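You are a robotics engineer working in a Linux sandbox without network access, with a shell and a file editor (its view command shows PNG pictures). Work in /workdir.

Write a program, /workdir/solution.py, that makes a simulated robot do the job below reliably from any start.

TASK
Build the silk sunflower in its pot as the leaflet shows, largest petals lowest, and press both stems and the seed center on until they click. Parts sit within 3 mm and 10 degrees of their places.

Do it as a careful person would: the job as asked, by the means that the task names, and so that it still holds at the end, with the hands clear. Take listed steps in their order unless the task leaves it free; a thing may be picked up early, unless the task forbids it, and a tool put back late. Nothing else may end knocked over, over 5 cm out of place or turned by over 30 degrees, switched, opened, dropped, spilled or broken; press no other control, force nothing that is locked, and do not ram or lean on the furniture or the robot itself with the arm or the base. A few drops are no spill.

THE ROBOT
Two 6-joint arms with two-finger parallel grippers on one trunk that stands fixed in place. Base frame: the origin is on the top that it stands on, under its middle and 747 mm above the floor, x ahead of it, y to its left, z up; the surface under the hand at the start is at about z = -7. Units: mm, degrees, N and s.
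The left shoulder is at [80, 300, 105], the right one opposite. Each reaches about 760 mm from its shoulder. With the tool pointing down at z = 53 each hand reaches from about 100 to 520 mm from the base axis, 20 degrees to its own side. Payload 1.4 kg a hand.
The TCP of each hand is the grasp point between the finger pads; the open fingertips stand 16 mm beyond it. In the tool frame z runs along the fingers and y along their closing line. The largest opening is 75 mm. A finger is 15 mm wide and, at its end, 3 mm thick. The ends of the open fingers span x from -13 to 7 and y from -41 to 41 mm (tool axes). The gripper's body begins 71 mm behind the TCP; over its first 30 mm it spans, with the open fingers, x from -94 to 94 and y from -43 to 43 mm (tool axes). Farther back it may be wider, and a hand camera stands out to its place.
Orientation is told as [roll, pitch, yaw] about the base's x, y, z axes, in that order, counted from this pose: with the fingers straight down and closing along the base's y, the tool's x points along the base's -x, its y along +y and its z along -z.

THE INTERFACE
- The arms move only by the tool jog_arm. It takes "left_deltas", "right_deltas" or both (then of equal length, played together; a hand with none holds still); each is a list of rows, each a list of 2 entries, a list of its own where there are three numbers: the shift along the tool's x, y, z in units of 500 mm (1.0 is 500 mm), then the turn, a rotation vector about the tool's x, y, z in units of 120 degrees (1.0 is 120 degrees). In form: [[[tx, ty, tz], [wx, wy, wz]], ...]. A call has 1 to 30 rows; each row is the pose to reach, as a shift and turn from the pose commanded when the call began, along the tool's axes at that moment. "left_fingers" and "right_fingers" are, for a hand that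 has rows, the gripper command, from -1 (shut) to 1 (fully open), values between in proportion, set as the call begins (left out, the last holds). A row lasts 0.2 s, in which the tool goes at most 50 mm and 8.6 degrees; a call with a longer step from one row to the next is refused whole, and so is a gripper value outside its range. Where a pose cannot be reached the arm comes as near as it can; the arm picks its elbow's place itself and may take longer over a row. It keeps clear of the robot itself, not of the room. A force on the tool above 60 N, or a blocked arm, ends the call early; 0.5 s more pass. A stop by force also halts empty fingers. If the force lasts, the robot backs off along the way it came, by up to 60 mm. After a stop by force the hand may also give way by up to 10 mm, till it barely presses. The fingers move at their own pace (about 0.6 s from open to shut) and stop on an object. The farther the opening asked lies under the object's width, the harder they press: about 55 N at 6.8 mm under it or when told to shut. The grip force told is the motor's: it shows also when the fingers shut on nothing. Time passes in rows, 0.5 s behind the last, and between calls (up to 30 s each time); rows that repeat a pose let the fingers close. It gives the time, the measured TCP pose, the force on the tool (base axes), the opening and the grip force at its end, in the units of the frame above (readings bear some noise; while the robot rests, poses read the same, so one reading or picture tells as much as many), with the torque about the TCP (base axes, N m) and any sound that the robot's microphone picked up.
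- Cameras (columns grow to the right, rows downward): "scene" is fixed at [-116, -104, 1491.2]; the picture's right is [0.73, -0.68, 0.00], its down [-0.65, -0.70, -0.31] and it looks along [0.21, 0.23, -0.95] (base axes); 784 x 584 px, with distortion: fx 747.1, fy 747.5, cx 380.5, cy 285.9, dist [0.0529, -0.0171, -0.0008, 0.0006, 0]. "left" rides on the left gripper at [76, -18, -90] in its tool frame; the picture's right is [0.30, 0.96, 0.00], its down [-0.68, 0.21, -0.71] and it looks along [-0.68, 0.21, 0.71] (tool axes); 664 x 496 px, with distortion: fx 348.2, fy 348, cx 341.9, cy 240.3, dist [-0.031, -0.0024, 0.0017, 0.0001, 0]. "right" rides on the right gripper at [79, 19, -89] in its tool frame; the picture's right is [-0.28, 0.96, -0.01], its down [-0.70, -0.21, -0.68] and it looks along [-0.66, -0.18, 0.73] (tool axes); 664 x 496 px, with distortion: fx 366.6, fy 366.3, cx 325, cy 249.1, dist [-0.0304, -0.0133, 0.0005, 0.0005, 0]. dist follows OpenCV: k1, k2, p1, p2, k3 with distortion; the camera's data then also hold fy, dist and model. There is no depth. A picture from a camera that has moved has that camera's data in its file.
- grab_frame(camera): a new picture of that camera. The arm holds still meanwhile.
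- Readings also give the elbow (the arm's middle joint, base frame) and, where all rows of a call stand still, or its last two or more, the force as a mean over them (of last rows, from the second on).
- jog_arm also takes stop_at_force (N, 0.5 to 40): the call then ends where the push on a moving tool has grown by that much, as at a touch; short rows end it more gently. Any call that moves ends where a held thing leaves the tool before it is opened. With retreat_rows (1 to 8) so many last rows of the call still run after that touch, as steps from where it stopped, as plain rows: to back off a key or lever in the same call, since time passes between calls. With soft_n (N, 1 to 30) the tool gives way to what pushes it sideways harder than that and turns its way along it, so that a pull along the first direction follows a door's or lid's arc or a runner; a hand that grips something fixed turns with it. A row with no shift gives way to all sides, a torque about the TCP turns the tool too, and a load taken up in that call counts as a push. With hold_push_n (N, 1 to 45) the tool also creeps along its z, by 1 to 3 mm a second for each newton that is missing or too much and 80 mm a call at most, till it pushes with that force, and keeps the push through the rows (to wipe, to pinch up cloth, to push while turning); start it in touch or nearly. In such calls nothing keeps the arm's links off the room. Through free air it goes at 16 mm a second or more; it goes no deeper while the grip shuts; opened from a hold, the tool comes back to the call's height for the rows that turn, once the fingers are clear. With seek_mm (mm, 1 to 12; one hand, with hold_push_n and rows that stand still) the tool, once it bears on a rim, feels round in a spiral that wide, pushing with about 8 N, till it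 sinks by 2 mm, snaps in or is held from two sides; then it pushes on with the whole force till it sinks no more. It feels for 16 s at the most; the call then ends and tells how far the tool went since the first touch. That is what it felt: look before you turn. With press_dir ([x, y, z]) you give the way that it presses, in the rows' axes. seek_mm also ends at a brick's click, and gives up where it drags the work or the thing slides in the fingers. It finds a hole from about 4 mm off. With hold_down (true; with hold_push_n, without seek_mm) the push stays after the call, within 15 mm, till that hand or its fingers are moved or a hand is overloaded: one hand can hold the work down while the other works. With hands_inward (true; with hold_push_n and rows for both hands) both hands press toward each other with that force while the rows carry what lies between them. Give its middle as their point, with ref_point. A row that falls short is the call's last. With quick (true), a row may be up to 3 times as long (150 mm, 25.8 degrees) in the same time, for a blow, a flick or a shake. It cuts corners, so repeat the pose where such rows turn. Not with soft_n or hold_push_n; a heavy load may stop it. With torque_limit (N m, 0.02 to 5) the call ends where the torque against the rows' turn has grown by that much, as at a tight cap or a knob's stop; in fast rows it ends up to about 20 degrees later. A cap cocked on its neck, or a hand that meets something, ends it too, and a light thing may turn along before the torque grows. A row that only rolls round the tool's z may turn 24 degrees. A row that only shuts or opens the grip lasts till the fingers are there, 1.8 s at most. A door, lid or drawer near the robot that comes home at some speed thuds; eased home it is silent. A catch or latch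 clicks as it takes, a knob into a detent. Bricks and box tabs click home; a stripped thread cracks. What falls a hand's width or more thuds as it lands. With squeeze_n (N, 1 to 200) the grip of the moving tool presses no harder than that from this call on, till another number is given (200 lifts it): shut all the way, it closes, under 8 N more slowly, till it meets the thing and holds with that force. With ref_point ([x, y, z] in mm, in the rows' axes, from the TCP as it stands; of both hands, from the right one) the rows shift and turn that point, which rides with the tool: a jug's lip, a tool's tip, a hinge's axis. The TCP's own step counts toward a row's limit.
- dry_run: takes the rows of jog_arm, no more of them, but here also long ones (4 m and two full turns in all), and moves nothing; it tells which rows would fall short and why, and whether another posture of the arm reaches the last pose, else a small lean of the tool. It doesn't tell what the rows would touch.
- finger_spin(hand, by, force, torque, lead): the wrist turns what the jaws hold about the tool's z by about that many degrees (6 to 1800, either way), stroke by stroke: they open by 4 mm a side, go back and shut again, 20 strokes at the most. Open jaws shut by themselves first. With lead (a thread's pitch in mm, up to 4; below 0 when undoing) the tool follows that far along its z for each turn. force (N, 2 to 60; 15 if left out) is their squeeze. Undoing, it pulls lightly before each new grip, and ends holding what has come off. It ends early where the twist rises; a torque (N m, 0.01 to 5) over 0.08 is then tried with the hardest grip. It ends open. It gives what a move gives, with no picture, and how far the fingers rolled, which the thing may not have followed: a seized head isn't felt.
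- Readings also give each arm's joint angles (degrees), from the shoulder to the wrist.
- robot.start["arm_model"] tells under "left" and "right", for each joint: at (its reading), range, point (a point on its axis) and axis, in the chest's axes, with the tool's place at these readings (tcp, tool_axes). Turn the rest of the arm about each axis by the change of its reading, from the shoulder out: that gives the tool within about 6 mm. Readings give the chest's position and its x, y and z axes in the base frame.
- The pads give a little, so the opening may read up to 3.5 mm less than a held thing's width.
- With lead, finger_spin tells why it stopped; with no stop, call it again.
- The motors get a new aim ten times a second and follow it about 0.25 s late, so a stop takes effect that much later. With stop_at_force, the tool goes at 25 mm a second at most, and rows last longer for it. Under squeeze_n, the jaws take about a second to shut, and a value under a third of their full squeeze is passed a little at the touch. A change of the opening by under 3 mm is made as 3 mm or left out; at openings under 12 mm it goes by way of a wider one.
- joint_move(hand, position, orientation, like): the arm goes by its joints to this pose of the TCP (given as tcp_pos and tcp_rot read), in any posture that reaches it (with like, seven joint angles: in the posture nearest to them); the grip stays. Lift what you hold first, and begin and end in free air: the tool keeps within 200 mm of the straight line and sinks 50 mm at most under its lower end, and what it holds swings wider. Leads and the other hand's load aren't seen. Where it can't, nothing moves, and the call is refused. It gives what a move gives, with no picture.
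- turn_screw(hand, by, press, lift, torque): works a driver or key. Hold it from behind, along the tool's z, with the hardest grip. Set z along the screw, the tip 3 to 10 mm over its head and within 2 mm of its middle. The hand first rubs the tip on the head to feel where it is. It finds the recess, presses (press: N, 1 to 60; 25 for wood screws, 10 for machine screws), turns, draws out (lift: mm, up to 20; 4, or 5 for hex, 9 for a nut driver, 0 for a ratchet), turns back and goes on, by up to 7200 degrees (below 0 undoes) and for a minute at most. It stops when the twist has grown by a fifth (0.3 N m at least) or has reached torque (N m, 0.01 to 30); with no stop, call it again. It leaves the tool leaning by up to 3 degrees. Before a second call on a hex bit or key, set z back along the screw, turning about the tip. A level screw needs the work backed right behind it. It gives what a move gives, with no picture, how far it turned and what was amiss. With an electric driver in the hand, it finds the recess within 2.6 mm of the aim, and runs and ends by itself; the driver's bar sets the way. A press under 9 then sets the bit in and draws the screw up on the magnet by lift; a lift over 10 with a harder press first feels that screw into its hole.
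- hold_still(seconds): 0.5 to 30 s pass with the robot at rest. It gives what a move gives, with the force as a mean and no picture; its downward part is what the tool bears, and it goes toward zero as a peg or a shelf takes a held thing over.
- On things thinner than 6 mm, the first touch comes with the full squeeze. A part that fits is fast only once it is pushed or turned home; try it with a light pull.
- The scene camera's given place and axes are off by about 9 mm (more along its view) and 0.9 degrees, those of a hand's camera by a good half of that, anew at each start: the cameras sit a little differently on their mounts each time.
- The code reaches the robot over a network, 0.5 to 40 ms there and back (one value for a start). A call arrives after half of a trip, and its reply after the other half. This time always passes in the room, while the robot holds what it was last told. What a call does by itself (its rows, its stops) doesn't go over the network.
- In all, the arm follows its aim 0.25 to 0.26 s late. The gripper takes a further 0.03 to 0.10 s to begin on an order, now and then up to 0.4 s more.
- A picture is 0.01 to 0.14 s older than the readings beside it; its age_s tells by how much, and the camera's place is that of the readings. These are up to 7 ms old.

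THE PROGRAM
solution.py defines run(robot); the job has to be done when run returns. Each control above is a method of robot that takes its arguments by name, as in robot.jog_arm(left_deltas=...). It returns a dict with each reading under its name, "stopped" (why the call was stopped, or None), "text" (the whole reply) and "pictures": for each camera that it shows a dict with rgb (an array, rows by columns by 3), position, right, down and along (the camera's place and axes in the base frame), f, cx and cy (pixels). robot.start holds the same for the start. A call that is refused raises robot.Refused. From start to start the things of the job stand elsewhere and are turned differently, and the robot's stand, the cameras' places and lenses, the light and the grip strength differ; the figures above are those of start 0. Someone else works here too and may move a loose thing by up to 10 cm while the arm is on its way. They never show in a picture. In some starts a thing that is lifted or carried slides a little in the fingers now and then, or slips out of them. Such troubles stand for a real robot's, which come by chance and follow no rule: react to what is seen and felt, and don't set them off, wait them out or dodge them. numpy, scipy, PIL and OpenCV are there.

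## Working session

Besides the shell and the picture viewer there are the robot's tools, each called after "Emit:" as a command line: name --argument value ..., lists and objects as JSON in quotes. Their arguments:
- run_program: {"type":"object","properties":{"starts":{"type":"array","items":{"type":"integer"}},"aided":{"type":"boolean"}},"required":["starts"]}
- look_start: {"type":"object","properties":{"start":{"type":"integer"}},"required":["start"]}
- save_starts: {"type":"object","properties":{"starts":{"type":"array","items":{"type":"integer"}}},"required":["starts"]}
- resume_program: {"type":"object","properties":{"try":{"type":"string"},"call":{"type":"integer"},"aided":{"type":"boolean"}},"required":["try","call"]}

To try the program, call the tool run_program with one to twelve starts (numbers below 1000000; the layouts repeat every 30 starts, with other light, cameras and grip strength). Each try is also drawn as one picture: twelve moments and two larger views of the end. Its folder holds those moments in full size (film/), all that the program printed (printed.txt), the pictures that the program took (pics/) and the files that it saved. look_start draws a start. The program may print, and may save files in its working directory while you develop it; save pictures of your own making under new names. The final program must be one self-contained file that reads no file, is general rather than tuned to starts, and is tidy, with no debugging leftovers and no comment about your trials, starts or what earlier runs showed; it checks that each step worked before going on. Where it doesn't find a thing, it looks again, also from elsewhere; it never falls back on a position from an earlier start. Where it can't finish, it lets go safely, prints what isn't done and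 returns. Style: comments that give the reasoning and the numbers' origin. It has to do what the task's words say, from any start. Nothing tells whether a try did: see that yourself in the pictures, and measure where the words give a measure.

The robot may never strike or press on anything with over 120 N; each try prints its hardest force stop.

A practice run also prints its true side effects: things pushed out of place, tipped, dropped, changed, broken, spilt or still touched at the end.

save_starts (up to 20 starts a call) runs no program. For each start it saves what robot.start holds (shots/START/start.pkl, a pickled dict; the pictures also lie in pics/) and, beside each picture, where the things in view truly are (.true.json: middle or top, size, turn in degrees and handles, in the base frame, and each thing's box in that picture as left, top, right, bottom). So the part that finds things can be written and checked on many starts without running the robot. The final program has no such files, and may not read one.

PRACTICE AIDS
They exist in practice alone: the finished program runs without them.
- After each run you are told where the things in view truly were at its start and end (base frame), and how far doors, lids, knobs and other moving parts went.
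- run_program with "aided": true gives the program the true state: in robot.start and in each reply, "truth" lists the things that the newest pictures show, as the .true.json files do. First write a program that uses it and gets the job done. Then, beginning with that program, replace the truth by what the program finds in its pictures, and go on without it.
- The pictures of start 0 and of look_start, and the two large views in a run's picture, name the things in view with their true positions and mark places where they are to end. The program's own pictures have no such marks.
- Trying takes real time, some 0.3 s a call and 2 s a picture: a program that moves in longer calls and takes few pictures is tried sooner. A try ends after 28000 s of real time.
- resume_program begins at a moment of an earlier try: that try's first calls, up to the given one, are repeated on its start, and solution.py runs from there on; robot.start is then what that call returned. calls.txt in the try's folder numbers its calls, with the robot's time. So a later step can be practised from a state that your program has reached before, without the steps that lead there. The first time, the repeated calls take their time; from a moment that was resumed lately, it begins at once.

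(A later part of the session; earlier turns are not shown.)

View /workdir/viz/a.jpg

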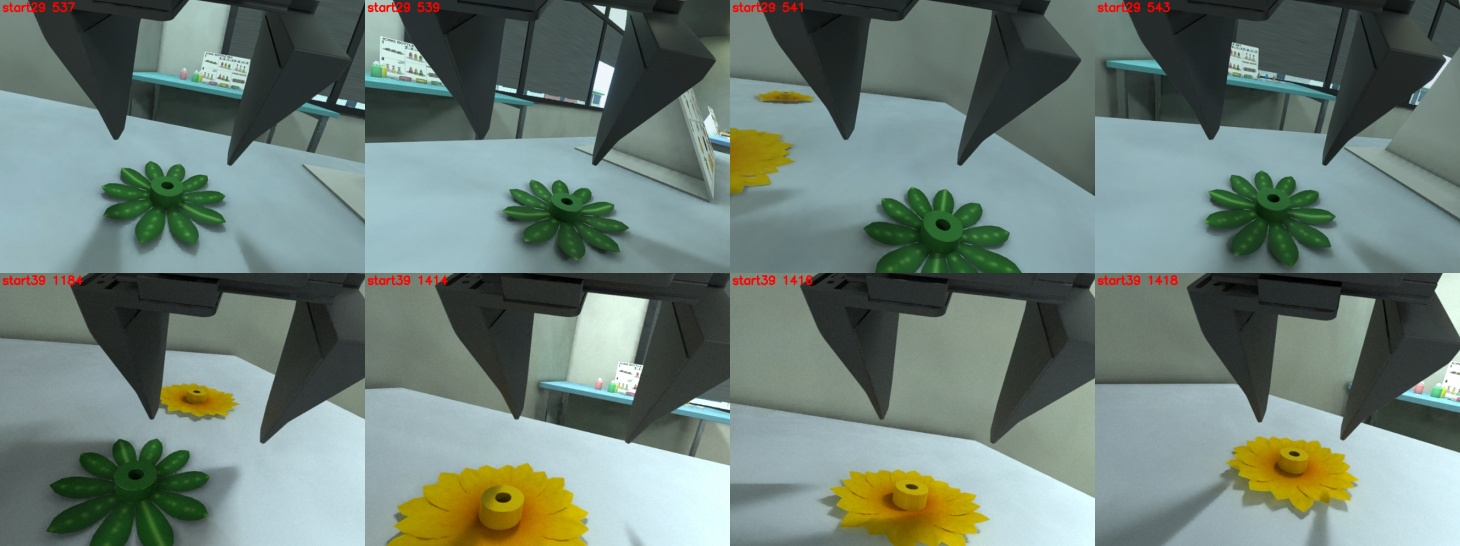

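```bash
cd /workdir && tar czf bak/src_$(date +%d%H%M).tgz dev && wc -l dev/src/*.py && cat dev/src/10_math.py dev/src/20_kin.py dev/src/30_room.py dev/src/40_arm.py
```

```text
    74 dev/src/10_math.py
   104 dev/src/20_kin.py
   152 dev/src/30_room.py
   242 dev/src/40_arm.py
    93 dev/src/50_view.py
   131 dev/src/60_calib.py
   191 dev/src/62_edges.py
   132 dev/src/64_parts.py
   121 dev/src/66_spot.py
    75 dev/src/70_rig.py
   146 dev/src/72_look.py
   221 dev/src/74_survey.py
   234 dev/src/80_pick.py
   362 dev/src/85_build.py
  2278 total
import re
from contextlib import suppress
from functools import lru_cache

import cv2
import numpy as np
from scipy import ndimage
from scipy.spatial.transform import Rotation

UP = np.array([0.0, 0.0, 1.0])
TOOL_DOWN = np.diag([-1.0, 1.0, -1.0])  # tool axes at roll = pitch = yaw = 0


class Trouble(Exception):
    """A step did not work out; the message says what was seen or felt."""


class Cramped(Trouble):
    """No posture or path keeps the wanted room."""


class Lost(Trouble):
    """Trying again would not help."""


def turn(degrees):
    """Rotation matrix (or matrices) of a rotation vector in degrees."""
    return Rotation.from_rotvec(np.radians(np.asarray(degrees, float))).as_matrix()


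def turn_of(matrix):
    return np.degrees(Rotation.from_matrix(matrix).as_rotvec())


def unit(v):
    return v / np.maximum(np.linalg.norm(v, axis=-1, keepdims=True), 1e-9)


def norm(v):
    return np.linalg.norm(v, axis=-1)


def wrap(degrees):
    return (degrees + 180.0) % 360.0 - 180.0


def level(bearing):
    """Level unit vector(s) at a bearing in degrees."""
    a = np.radians(bearing)
    return np.stack([np.cos(a), np.sin(a), 0 * a], -1)


def bearing_of(v):
    return np.degrees(np.arctan2(v[..., 1], v[..., 0]))


def at_height(p, z):
    return np.array([p[0], p[1], z], float)


def tool_axes(yaw, lean):
    """Fingers swung from straight down toward the bearing `yaw`; the closing line stays level."""
    return turn(np.multiply.outer(yaw, UP)) @ turn(np.multiply.outer(lean, [0, -1, 0])) @ TOOL_DOWN


def angle_between(a, b):
    return np.degrees(np.arctan2(norm(np.cross(a, b)), a @ b))


def swing(a, b):
    """The shortest turn that takes the direction a to b."""
    return turn(unit(np.cross(a, b)) * angle_between(a, b))


# ---------------------------------------------------------------------------------------------
# Arm geometry. Lengths and ranges are those of robot.start["arm_model"], turned to the posture
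# with the upper arm upright and the tool pointing down. The left arm mirrors the right one.
# ---------------------------------------------------------------------------------------------
SIDES = {"left": 1.0, "right": -1.0}
REAL_JOINTS = [0, 1, 3, 4, 5, 6]  # the third of the seven readings is a dummy
UPRIGHT = np.array([0.0, 0.0, 90.0, 90.0, 90.0, 0.0])
# The elbow could open to 18 degrees, but an arm that straight is too unsteady to work with.
RANGES = np.array([[-148, 173], [-88, 118], [30, 175], [-88, 88], [2, 178], [-118, 118]], float)
LINKS = np.array([[0, 0, 64], [20, 0, 41], [0, 0, 264], [245, 0, 60], [0, 0, -74], [0, 0, 0]], float)
WRIST_TO_TCP = np.array([44.0, 0.0, 166.3])  # tool axes
STIFFNESS = np.array([80.0, 80, 80, 10, 10, 10])  # N m per radian, from the torque told against the lag


def foot_of(side):
    return np.array([60.0, 300.0 * side, 0.0])


def chain(side, q):
    """Joint origins, joint axes, link frames and the tool pose for rows of joint angles."""
    q = np.atleast_2d(q)
    axes = np.array([[0, 0, -side], [0, 1, 0], [0, 1, 0], [0, 1, 0], [side, 0, 0], [0, 0, side]], float)
    p, R = np.tile(foot_of(side), (len(q), 1)), np.eye(3)[None]
    origins, frames = [], []
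    for link, axis, angle in zip(LINKS, axes, (q - UPRIGHT).T):
        p = p + R @ link
        R = R @ turn(angle[:, None] * axis)
        origins.append(p)
        frames.append(R)
    origins, frames = np.stack(origins, 1), np.stack(frames, 1)
    R = R @ TOOL_DOWN
    return origins, np.einsum("nkij,kj->nki", frames, axes), frames, p + R @ WRIST_TO_TCP, R


def forward(side, q):
    p, R = chain(side, q)[3:]
    return (p[0], R[0]) if np.ndim(q) == 1 else (p, R)


def inverse(side, p, R):
    """Joint angles with the elbow up; NaN where out of reach. Axes 5 and 6 cross in the arm's plane."""
    wrist = p - R @ WRIST_TO_TCP - foot_of(side)
    heading = bearing_of(wrist)
    M = turn(np.multiply.outer(-heading, UP)) @ R @ TOOL_DOWN
    pitch, roll = np.arctan2(M[..., 0, 2], M[..., 2, 2]), np.arctan2(M[..., 1, 0], M[..., 1, 1])
    sideways = -np.arcsin(np.clip(M[..., 1, 2], -1, 1))
    shoulder, upper, fore, drop = LINKS[0] + LINKS[1], LINKS[2, 2], LINKS[3], -LINKS[4, 2]
    out = norm(wrist[..., :2]) - shoulder[0] + drop * np.sin(pitch)
    high = wrist[..., 2] - shoulder[2] + drop * np.cos(pitch)
    span = np.hypot(out, high)
    cosine = (upper ** 2 + span ** 2 - fore @ fore) / (2 * upper * span)
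    lift = np.arctan2(out, high) - np.arccos(np.where(np.abs(cosine) <= 1, cosine, np.nan))
    slope = np.arctan2(fore[2], fore[0]) - np.arctan2(high - upper * np.cos(lift), out - upper * np.sin(lift))
    angles = [-side * np.radians(heading), lift, slope - lift, pitch - slope, side * sideways, side * roll]
    return UPRIGHT + np.degrees(np.stack(angles, -1))


def joint_room(q):
    """Degrees left to the nearest joint stop; below zero where the posture is out of reach."""
    return np.nan_to_num(np.minimum(q - RANGES[:, 0], RANGES[:, 1] - q).min(-1), nan=-999.0)


def jacobian(side, q):
    """Shift of the TCP (mm) and turn of the tool (degrees) for one degree of each joint."""
    origins, axes, _, p, _ = chain(side, q)
    return np.vstack([np.radians(np.cross(axes[0], p[0] - origins[0])).T, axes[0].T])


def push_offsets(side, q, spot, push):
    """How far (degrees) the motors must aim past q for the tool point `spot` to push down (N).

    A hard push slants by up to 6 degrees away from the wrist, which spares that soft joint; its
    line still ends well inside the pot's foot.
    """
    origins, axes, _, p, R = chain(side, q)
    levers = ((p + (R @ spot[..., None])[..., 0])[:, None] - origins) / 1000
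    away = levers[:, 3:4] * [1, 1, 0]
    force = 0.18 * max(push - 20, 0) * away / np.maximum(norm(away), 0.05)[..., None] - push * UP
    return np.degrees((np.cross(levers, force) * axes).sum(2) / STIFFNESS).reshape(np.shape(q))


def counts_as_blocked(side, q, aim):
    """The robot gives a move up when its command lies about 160 mm and 42 degrees from the tool."""
    (p, R), (p_aim, R_aim) = forward(side, q), forward(side, aim)
    return norm(p_aim - p) + 1.75 * norm(turn_of(R_aim @ np.swapaxes(R, -1, -2))) > 238


def steady(side, q):
    """Whether the arm's weight holds the shoulder to its usual side of the gear play."""
    return gravity_torque(side, q)[..., 1] > 0.3


def gravity_torque(side, q):
    """Torque of the arm's own weight at each joint (N m), from rough link masses."""
    origins, axes, _, _, R = chain(side, q)
    masses = [(1.4, 1, origins[:, 1:3].mean(1)), (1.0, 2, origins[:, 2:4].mean(1)),
              (0.5, 3, origins[:, 4]), (0.9, 5, origins[:, 4] + R @ [5.0, 0.0, 70.0])]
    torque = np.zeros(origins.shape[:2])
    for kg, last, middle in masses:
        moment = np.cross((middle[:, None] - origins) / 1000, -9.8 * kg * UP)
        torque[:, :last + 1] += (moment * axes).sum(2)[:, :last + 1]
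    return torque if np.ndim(q) > 1 else torque[0]


# ---------------------------------------------------------------------------------------------
# Keeping clear: the arm is a set of balls, everything else a few simple solids.
# ---------------------------------------------------------------------------------------------
class Post:
    """An upright cylinder."""

    def __init__(self, place, radius, low, high):
        self.place, self.radius, self.low, self.high = np.array(place[:2], float), radius, low, high

    def distance(self, points):
        out = norm(points[..., :2] - self.place) - self.radius
        over = np.maximum(points[..., 2] - self.high, self.low - points[..., 2])
        return np.hypot(np.maximum(out, 0), np.maximum(over, 0)) + np.minimum(np.maximum(out, over), 0)


class Box:
    def __init__(self, middle, axes, half):
        self.middle, self.axes, self.half = np.array(middle, float), axes, np.array(half, float)

    def distance(self, points):
        out = np.abs((points - self.middle) @ self.axes) - self.half
        return norm(np.maximum(out, 0)) + np.minimum(out.max(-1), 0)


class Balls:
    def __init__(self, middles, radii):
        self.middles, self.radii = middles, radii

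    def distance(self, points):
        square = (points ** 2).sum(-1)[..., None] - 2 * points @ self.middles.T + (self.middles ** 2).sum(1)
        return (np.sqrt(np.maximum(square, 0)) - self.radii).min(-1)


class Plane:
    """Everything behind a plane whose normal points to the free side."""

    def __init__(self, normal, offset):
        self.normal, self.offset = np.array(normal, float), offset

    def distance(self, points):
        return points @ self.normal - self.offset


def distance_to(solids, points):
    return np.min([solid.distance(points) for solid in solids], 0)


# The robot's own fixed parts: the mast between the arms, the arms' feet and foot plates.
STAND = ([Post([0, 0], 62, -20, 130), Post([-15, 0], 50, 130, 900)]
         + [Post(foot_of(side), 48, -20, 135) for side in SIDES.values()]
         + [Box(foot_of(side) + [0, 0, 8], np.eye(3), [38, 102, 16]) for side in SIDES.values()])

# The robot's own guard stops an arm about 2 cm before the feet, the plates and the upper mast.
GUARD = ([Post([-15, 0], 72, 220, 900)] + [Post(foot_of(side), 68, -20, 152) for side in SIDES.values()]
         + [Box(foot_of(side) + [0, 0, 8], np.eye(3), [56, 120, 34]) for side in SIDES.values()])

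# Rows of x, y, z, radius in the tool frame, read off pictures of one hand taken by the other.
# A finger's y counts outward from its pad. The fingertips have to come close to things, so their
# balls are SAFE_GAP smaller than they are.
SAFE_GAP = 7.0
FINGER_BALLS = np.array([[0, 1.5, 11, -3], [-2, 2, 4, 0], [-5, 3, -5, 3], [-10, 5, -18, 10], [-3, 9, -33, 12],
                         [-28, 8, -30, 13], [-4, 15, -54, 17], [-32, 13, -52, 18], [-60, 12, -56, 17],
                         [-88, 10, -58, 14]], float)
BODY_BALLS = np.array([[x, y, -78, 20] for x in (-10, -44, -80) for y in (-28, 0, 28)]
                      + [[-44, 0, z, 33] for z in (-105, -135, -165)]
                      + [[x, 0, -118 + x / 10, 12] for x in (0, 25, 50)], float)
CAMERA_BALL = np.array([5.0, 0.0, -16.0, 19.0])  # the housing, from the told place of the lens


def hand_balls(opening, camera):
    fingers = [(FINGER_BALLS + [0, opening / 2, 0, 0]) * [1, sign, 1, 1] for sign in (1, -1)]
    return np.vstack([CAMERA_BALL + [*camera, 0], *fingers, BODY_BALLS])


def arm_balls(arm, q, hand):
    """Middles (postures, balls, 3) and radii: the hand's balls, then wrist, forearm and upper arm."""
    origins, _, frames, p, R = chain(arm.side, q)
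    middles = [p[:, None] + hand[:, :3] @ R.transpose(0, 2, 1),
               (origins[:, 4] + frames[:, 3] @ [65.0, 0, 0])[:, None], origins[:, 3:4]]
    radii = [hand[:, 3], [40, 45]]
    for start, end, first, radius in ((2, 3, 0.0, 42.0), (1, 2, 0.5, 32.0)):
        share = np.linspace(first, 0.85, 5)[:, None]
        middles.append(origins[:, start, None] * (1 - share) + origins[:, end, None] * share)
        radii.append(np.full(5, radius))
    return (np.concatenate(middles, 1) - arm.foot) @ arm.tilt.T + arm.foot, np.concatenate(radii)


def clearance(arm, q, hand, solids=()):
    """Least gap (mm) for each posture: to the arm itself, to the robot's guard and to the solids."""
    middles, radii = arm_balls(arm, q, hand)
    count = len(hand)
    own = norm(middles[:, :count, None] - middles[:, None, -5:]) - radii[:count, None] - radii[-5:]
    guard = np.minimum((distance_to(GUARD, middles[:, :-5]) - radii[:-5]).min(1),
                       Post(arm.foot, 85, 60, 170).distance(middles[:, 0]) - radii[0])  # camera and shoulder
    guard = 2 * (guard - arm.shyness) - SAFE_GAP  # it is a margin itself, so half of any more will do
    return np.min([own.min((1, 2)), guard] + [(solid.distance(middles) - radii).min(1) for solid in solids], 0)


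# How far (mm) the hand moves for one degree of each joint, roughly; spaces the checks on a path.
JOINT_STRIDE = np.array([7.0, 7.0, 6.5, 4.0, 3.0, 2.0])


def between(a, b, stride):
    count = int(norm((b - a) * JOINT_STRIDE) / stride) + 2
    return a + np.linspace(0, 1, count)[:, None] * (b - a)


def find_path(start, goal, gap_at, margin, rng):
    """Joint waypoints, if any, that keep `margin`; near an end that has less, as much as that end has."""
    ends = np.array([start, goal])
    end_gaps = np.minimum(gap_at(ends), margin) - 2

    def free(a, b):
        q = between(a, b, 12)
        away = np.maximum(norm((q[:, None] - ends) * JOINT_STRIDE) - 25, 0)
        return bool(np.all(gap_at(q) >= np.minimum((end_gaps + 0.15 * away).min(1), margin)))

    if free(start, goal):
        return [goal]
    low = np.maximum(np.minimum(start, goal) - [25, 45, 45, 40, 10, 10], RANGES[:, 0] + 6)
    high = np.minimum(np.maximum(start, goal) + [25, 10, 25, 25, 10, 10], RANGES[:, 1] - 6)
    trees = [[[start]], [[goal]]]  # each node is kept as its way from the root
    for attempt in range(1500):
        grown, other = trees[attempt % 2], trees[1 - attempt % 2]
        aim = rng.uniform(low, high)
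        way = min(grown, key=lambda w: norm((w[-1] - aim) * JOINT_STRIDE))
        step = aim - way[-1]
        node = way[-1] + step * min(1.0, rng.uniform(40, 250) / norm(step * JOINT_STRIDE))
        if not upright_enough(node) or not free(way[-1], node):
            continue
        grown.append(way + [node])
        for meet in sorted(other, key=lambda w: norm((w[-1] - node) * JOINT_STRIDE))[:2]:
            if free(node, meet[-1]):
                path = way + [node] + meet[::-1]
                return straighten(path[::-1] if attempt % 2 else path, free)
    return []


def upright_enough(q):
    """The fingers point down or ahead, and the wrist stays in front of the arm's foot."""
    pitch = 180 - q[..., 1:4].sum(-1)
    return (pitch > -15) & (pitch < 70) & (chain(1.0, q * [0, 1, 1, 1, 1, 1])[0][:, 4, 0] > 120)


def straighten(path, free):
    out, here = [], 0
    while here < len(path) - 1:
        here = next(k for k in range(len(path) - 1, here, -1) if k == here + 1 or free(path[here], path[k]))
        out.append(path[here])
    return out


# ---------------------------------------------------------------------------------------------
# One arm: what its readings mean, and how to bring it somewhere.
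# ---------------------------------------------------------------------------------------------
# A link lies at its motor's reading plus an offset (new at each start), a sag under the arm's
# weight and half the gear play behind the last motion. These numbers come from camera fits.
SAG = np.array([0.0, 0.046, 0.055, 0.29, 0.87, 1.0])  # degrees per N m
PLAY = np.array([0.135, 0.015, 0.0, 0.0, 0.06, 0.035])  # degrees; weight holds joints 2 to 4 to one side
FOOT_TILT = np.array([0.0, -1.05, 0.0])  # the first joint's axis leans back against the table
FULL_OPENING = 75.0
ROW_MM, ROW_DEGREES = 32.0, 7.0  # well under the limits of 50 mm and 8.6 degrees
# Friction alone leaves a joint up to 1.3 degrees behind its command; these lags are pushes of 3 to 10 N.
TOUCH_LAG, RUB_LAG, MOST_LAG = 1.8, 2.4, 3.2


class Arm:
    def __init__(self, rig, name):
        self.rig, self.name, self.side = rig, name, SIDES[name]
        self.foot = foot_of(self.side)
        self.offset, self.sag, self.play = np.zeros(6), SAG.copy(), np.zeros(6)
        self.tilt = turn(FOOT_TILT)
        self.reading = None
        self.opening = FULL_OPENING  # as last ordered
        self.held = None  # a Thing in the tool frame
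        self.source = None  # the held thing as it lay on the table
        self.tries = 0  # to put the held thing on the flower
        self.way_out = None  # the height to which the hand has to rise straight before it travels
        self.shyness = 0.0  # more room (mm) for the robot's guard once that has stopped the arm, less in a fix
        self.trips = 1  # free moves since the command was last taken from the readings
        self.note(rig.robot.start)
        self.command = p, R = forward(self.side, self.reading)
        picture = rig.robot.start["pictures"][name]
        self.told_mount = R.T @ (picture["position"] - p), R.T @ camera_axes(picture)
        self.mount = self.told_mount
        self.rest = self.reading  # where it waits while the other arm works

    def note(self, reply):
        """Merge the rounded pose and joint readings, and follow the play in the gears."""
        name = self.name
        q = np.array(reply[name + "_joint angles"], float)[REAL_JOINTS]
        p, R = forward(self.side, q)
        told = Rotation.from_euler("xyz", reply[name + "_tcp_rot"], degrees=True).as_matrix() @ TOOL_DOWN
        misfit = np.r_[reply[name + "_tcp_pos"] - p, turn_of(told @ R.T), np.zeros(6)]
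        q = q + np.linalg.lstsq(np.vstack([jacobian(self.side, q), np.eye(6)]), misfit, rcond=None)[0]
        if self.reading is not None:
            self.play = np.clip(self.play - (q - self.reading), -PLAY, PLAY)
        self.reading = q
        self.force = np.array(reply.get(name + "_mean force", reply[name + "_force"]), float)
        self.width = float(reply[name + "_gripper_width"])

    def true_joints(self, reading, play=0.0):
        return reading + self.offset + self.sag * gravity_torque(self.side, reading) + play

    def reading_for(self, q):
        return 2 * q - self.true_joints(q)

    def pose_at(self, q):
        p, R = forward(self.side, q)
        return (p - self.foot) @ self.tilt.T + self.foot, self.tilt @ R

    @property
    def q(self):
        return self.true_joints(self.reading, self.play)

    @property
    def pose(self):
        return self.pose_at(self.q)

    @property
    def lag(self):
        return inverse(self.side, *self.command) - self.reading

    def point(self, spot):
        p, R = self.pose
        return p + R @ spot

    def solve(self, p, R):
        """True joint angles for tool poses, and the degrees that the motors have left to a stop."""
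        q = inverse(self.side, (p - self.foot) @ self.tilt + self.foot, self.tilt.T @ R)
        q = np.where(np.isnan(q), -360.0, q)
        return q, joint_room(self.reading_for(q))

    def reach(self, p, R):
        q, room = self.solve(p, R)
        if np.min(room) < 0.3:
            raise Trouble("a pose is out of the %s arm's reach" % self.name)
        return q

    def heading(self, point):
        return bearing_of(point - self.foot)

    def load(self):
        return np.zeros((0, 4)) if self.held is None else self.held.balls()

    def hand(self, opening=0.0):
        return np.vstack([hand_balls(max(self.width, self.opening, opening), self.told_mount[0]), self.load()])

    def balls(self, q):
        middles, radii = arm_balls(self, q, self.hand())
        return middles[0], radii

    def gaps(self, q, hand, without=()):
        return clearance(self, q, hand, self.rig.solids(self, without) + self.rig.bounds(without))

    def choose_rest(self):
        """High up, as far to its own side and as little ahead as the room allows."""
        headings, out = (a.ravel() for a in np.meshgrid(self.side * np.arange(-20.0, 81, 10), [215, 270, 330, 390]))
        q = inverse(self.side, self.foot + out[:, None] * level(headings) + 320 * UP, tool_axes(headings, 45.0))
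        hand = self.hand(FULL_OPENING)
        middles, radii = arm_balls(self, q, hand)
        aside, ahead = (self.side * middles[..., 1] - radii).min(1), (middles[..., 0] + radii).max(1)
        gaps = clearance(self, q, hand, [*self.rig.fixed.values(), *self.rig.bounds()])
        self.rest = q[np.argmax(20 * np.minimum(gaps, 50) + np.minimum(aside, 250) - 0.3 * ahead)]

    def send(self, poses, opening=None, **options):
        """Command tool poses as the motors read them, 30 rows at most."""
        p0, R0 = self.command
        rows = [[(R0.T @ (p - p0) / 500).tolist(), (turn_of(R0.T @ R) / 120).tolist()] for p, R in poses]
        if opening is not None:
            self.opening = min(opening, FULL_OPENING)
            options[self.name + "_fingers"] = 2 * self.opening / FULL_OPENING - 1
        try:
            reply = self.rig.note(self.rig.robot.jog_arm(**{self.name + "_deltas": rows}, **options))
        except self.rig.robot.Refused as refusal:
            raise Trouble("a move was refused (%s)" % refusal) from refusal
        if reply["stopped"] or "out of reach" in reply["text"]:
            # After a stop the command is the measured pose. Else it lies within the row that fell
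            # short, which for a short row tells more than the readings do.
            way, row = [self.command, *poses], int((re.findall(r"row (\d+)", reply["text"]) or [1])[0])
            short = not reply["stopped"] and norm(way[row][0] - way[row - 1][0]) < 8
            self.command = way[row - 1] if short else forward(self.side, self.reading)
            self.trips = 1
            self.shyness += 6.0 * ("would meet" in reply["text"])
            raise Trouble("the %s arm fell short (%s)" % (self.name, reply["stopped"] or "out of reach"))
        self.command = poses[-1]
        # A joint that turned back within the call has its play on the side of its last long stretch.
        joints = inverse(self.side, *map(np.array, zip(*poses)))
        for q in joints:
            self.play = np.where(np.abs(joints[-1] - q) > 1.5, PLAY * np.sign(q - joints[-1]), self.play)

    def drive(self, corners, speed=1.0, opening=None):
        """Go through motor postures, easing in and out, and come to rest."""
        corners = [inverse(self.side, *self.command), *corners]
        fine = np.vstack([between(a, b, 3) for a, b in zip(corners, corners[1:])])
        p, R = forward(self.side, fine)
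        turned = norm(turn_of(R[1:] @ R[:-1].transpose(0, 2, 1)))
        effort = np.r_[0, np.cumsum(np.maximum(norm(np.diff(p, axis=0)) / ROW_MM, turned / ROW_DEGREES))] / speed
        pace = np.r_[0.35, 0.8, np.ones(max(int(np.ceil(effort[-1] - 2.15)), 0)), 0.75, 0.25, 0.0]
        marks = np.cumsum(pace) / pace.sum() * effort[-1]
        poses = list(zip(*forward(self.side, np.stack([np.interp(marks, effort, joint) for joint in fine.T], 1))))
        for first in range(0, len(poses), 30):
            self.send(poses[first:first + 30], opening if first == 0 else None)

    def travel(self, q, opening=None, margin=25.0):
        """Go to a true posture round whatever is in the way."""
        self.withdraw()
        hand = self.hand(opening or 0.0)
        for gap in (margin, 16.0, 10.0):
            path = find_path(self.q, q, lambda x: self.gaps(x, hand), gap, self.rig.rng)
            if path:
                break
        else:
            raise Cramped("no clear way for the %s arm" % self.name)
        self.drive([self.reading_for(q) for q in path], 1.0 if self.held is None else 0.7, opening)
        # Friction leaves the tool to either side of its command, so over many free moves the
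        # readings also tell where the command lies.
        self.trips += 1
        lag = np.clip(self.lag, -TOUCH_LAG, TOUCH_LAG)
        self.command = forward(self.side, self.reading + lag * min(1 - 1 / self.trips, 0.9))

    def approach(self, p, R, opening=None):
        """Go to a pose from which the hand will work straight down."""
        self.travel(self.reach(p, R), opening)
        self.way_out = p[2]

    def withdraw(self):
        way_out, self.way_out = self.way_out, None
        if way_out is not None:
            p, R = self.pose
            heights = np.linspace(p[2], max(way_out, p[2]), 12)
            room = self.solve(p + (heights - p[2])[:, None] * UP, np.tile(R, (12, 1, 1)))[1]
            top = heights[max(np.cumprod(room > 0.5).sum() - 1, 0)]
            if top > p[2] + 3:
                self.line(at_height(p, top), R)

    def line(self, p, R=None, speed=0.4, opening=None):
        """Go straight to a true tool pose."""
        p0, R0 = self.pose
        turning = np.zeros(3) if R is None else turn_of(R @ R0.T)
        shares = np.linspace(0, 1, int(max(norm(p - p0) / 10, norm(turning) / 5)) + 2)[1:, None]
        self.drive(self.reading_for(self.reach(p0 + shares * (p - p0), turn(shares * turning) @ R0)), speed, opening)

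    def nudge(self, shift):
        """Shift the command a little; False if the arm is under strain or the motors may not aim there."""
        p, R = self.pose_at(self.true_joints(inverse(self.side, *self.command)))
        with suppress(Trouble):
            self.send([forward(self.side, self.reading_for(self.reach(p + shift, R)))])
            return np.abs(self.lag).max() < MOST_LAG
        return False

    def steer(self, error):
        """A sideways correction that does not overshoot even if just one joint comes unstuck."""
        J = jacobian(self.side, self.q)
        alone = norm(J[:2].T) * np.abs(np.linalg.solve(J, np.r_[unit(error[:2]), 0, 0, 0, 0]))
        return error[:2] * 0.85 / max(alone.max(), 1.2)

    def centre(self, spot, goal, within=0.45):
        """Bring the tool point `spot` over the goal. The joints stick and slip, so it takes tries."""
        for attempt in range(14):
            error = goal - self.point(spot)
            there = norm(error[:2]) < within + 0.03 * attempt and abs(error[2]) < 2.0 + 0.1 * attempt
            if there or not self.nudge(np.r_[self.steer(error), np.clip(0.4 * error[2], -3, 3)]):
                return

    def creep(self, spot, goal, step=2.0, slack=0.0, limit=TOUCH_LAG):
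        """Move `spot` straight down or up to the goal, steering by the readings; False if it is held up.

        Errors under `slack` are let be: once a part is on its peg, the peg knows better.
        """
        way = np.sign(goal[2] - self.point(spot)[2])
        for _ in range(int(abs(goal[2] - self.point(spot)[2]) / step) + 25):
            error = goal - self.point(spot)
            if way * error[2] < 0.6:
                return True
            bearing = self.lag * np.sign(push_offsets(self.side, self.q, spot, 1.0))
            aside = self.steer(error) * max(1 - slack / max(norm(error[:2]), 1e-6), 0)
            shift = np.r_[np.clip(aside, -2, 2), way * np.clip(0.6 * way * error[2], 0.8, step)]
            if way < 0 and bearing.max() > limit or not self.nudge(shift):
                break
        return False

    def relax(self):
        """Take the push off: command the place where the tool is."""
        with suppress(Trouble):
            self.drive([self.reading], 0.4)

    def fingers(self, opening, squeeze=None):
        self.send([self.command] * 7, opening, **({} if squeeze is None else {"squeeze_n": squeeze}))

    def look(self):
        return View(self.rig.picture(self.name), self)
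```

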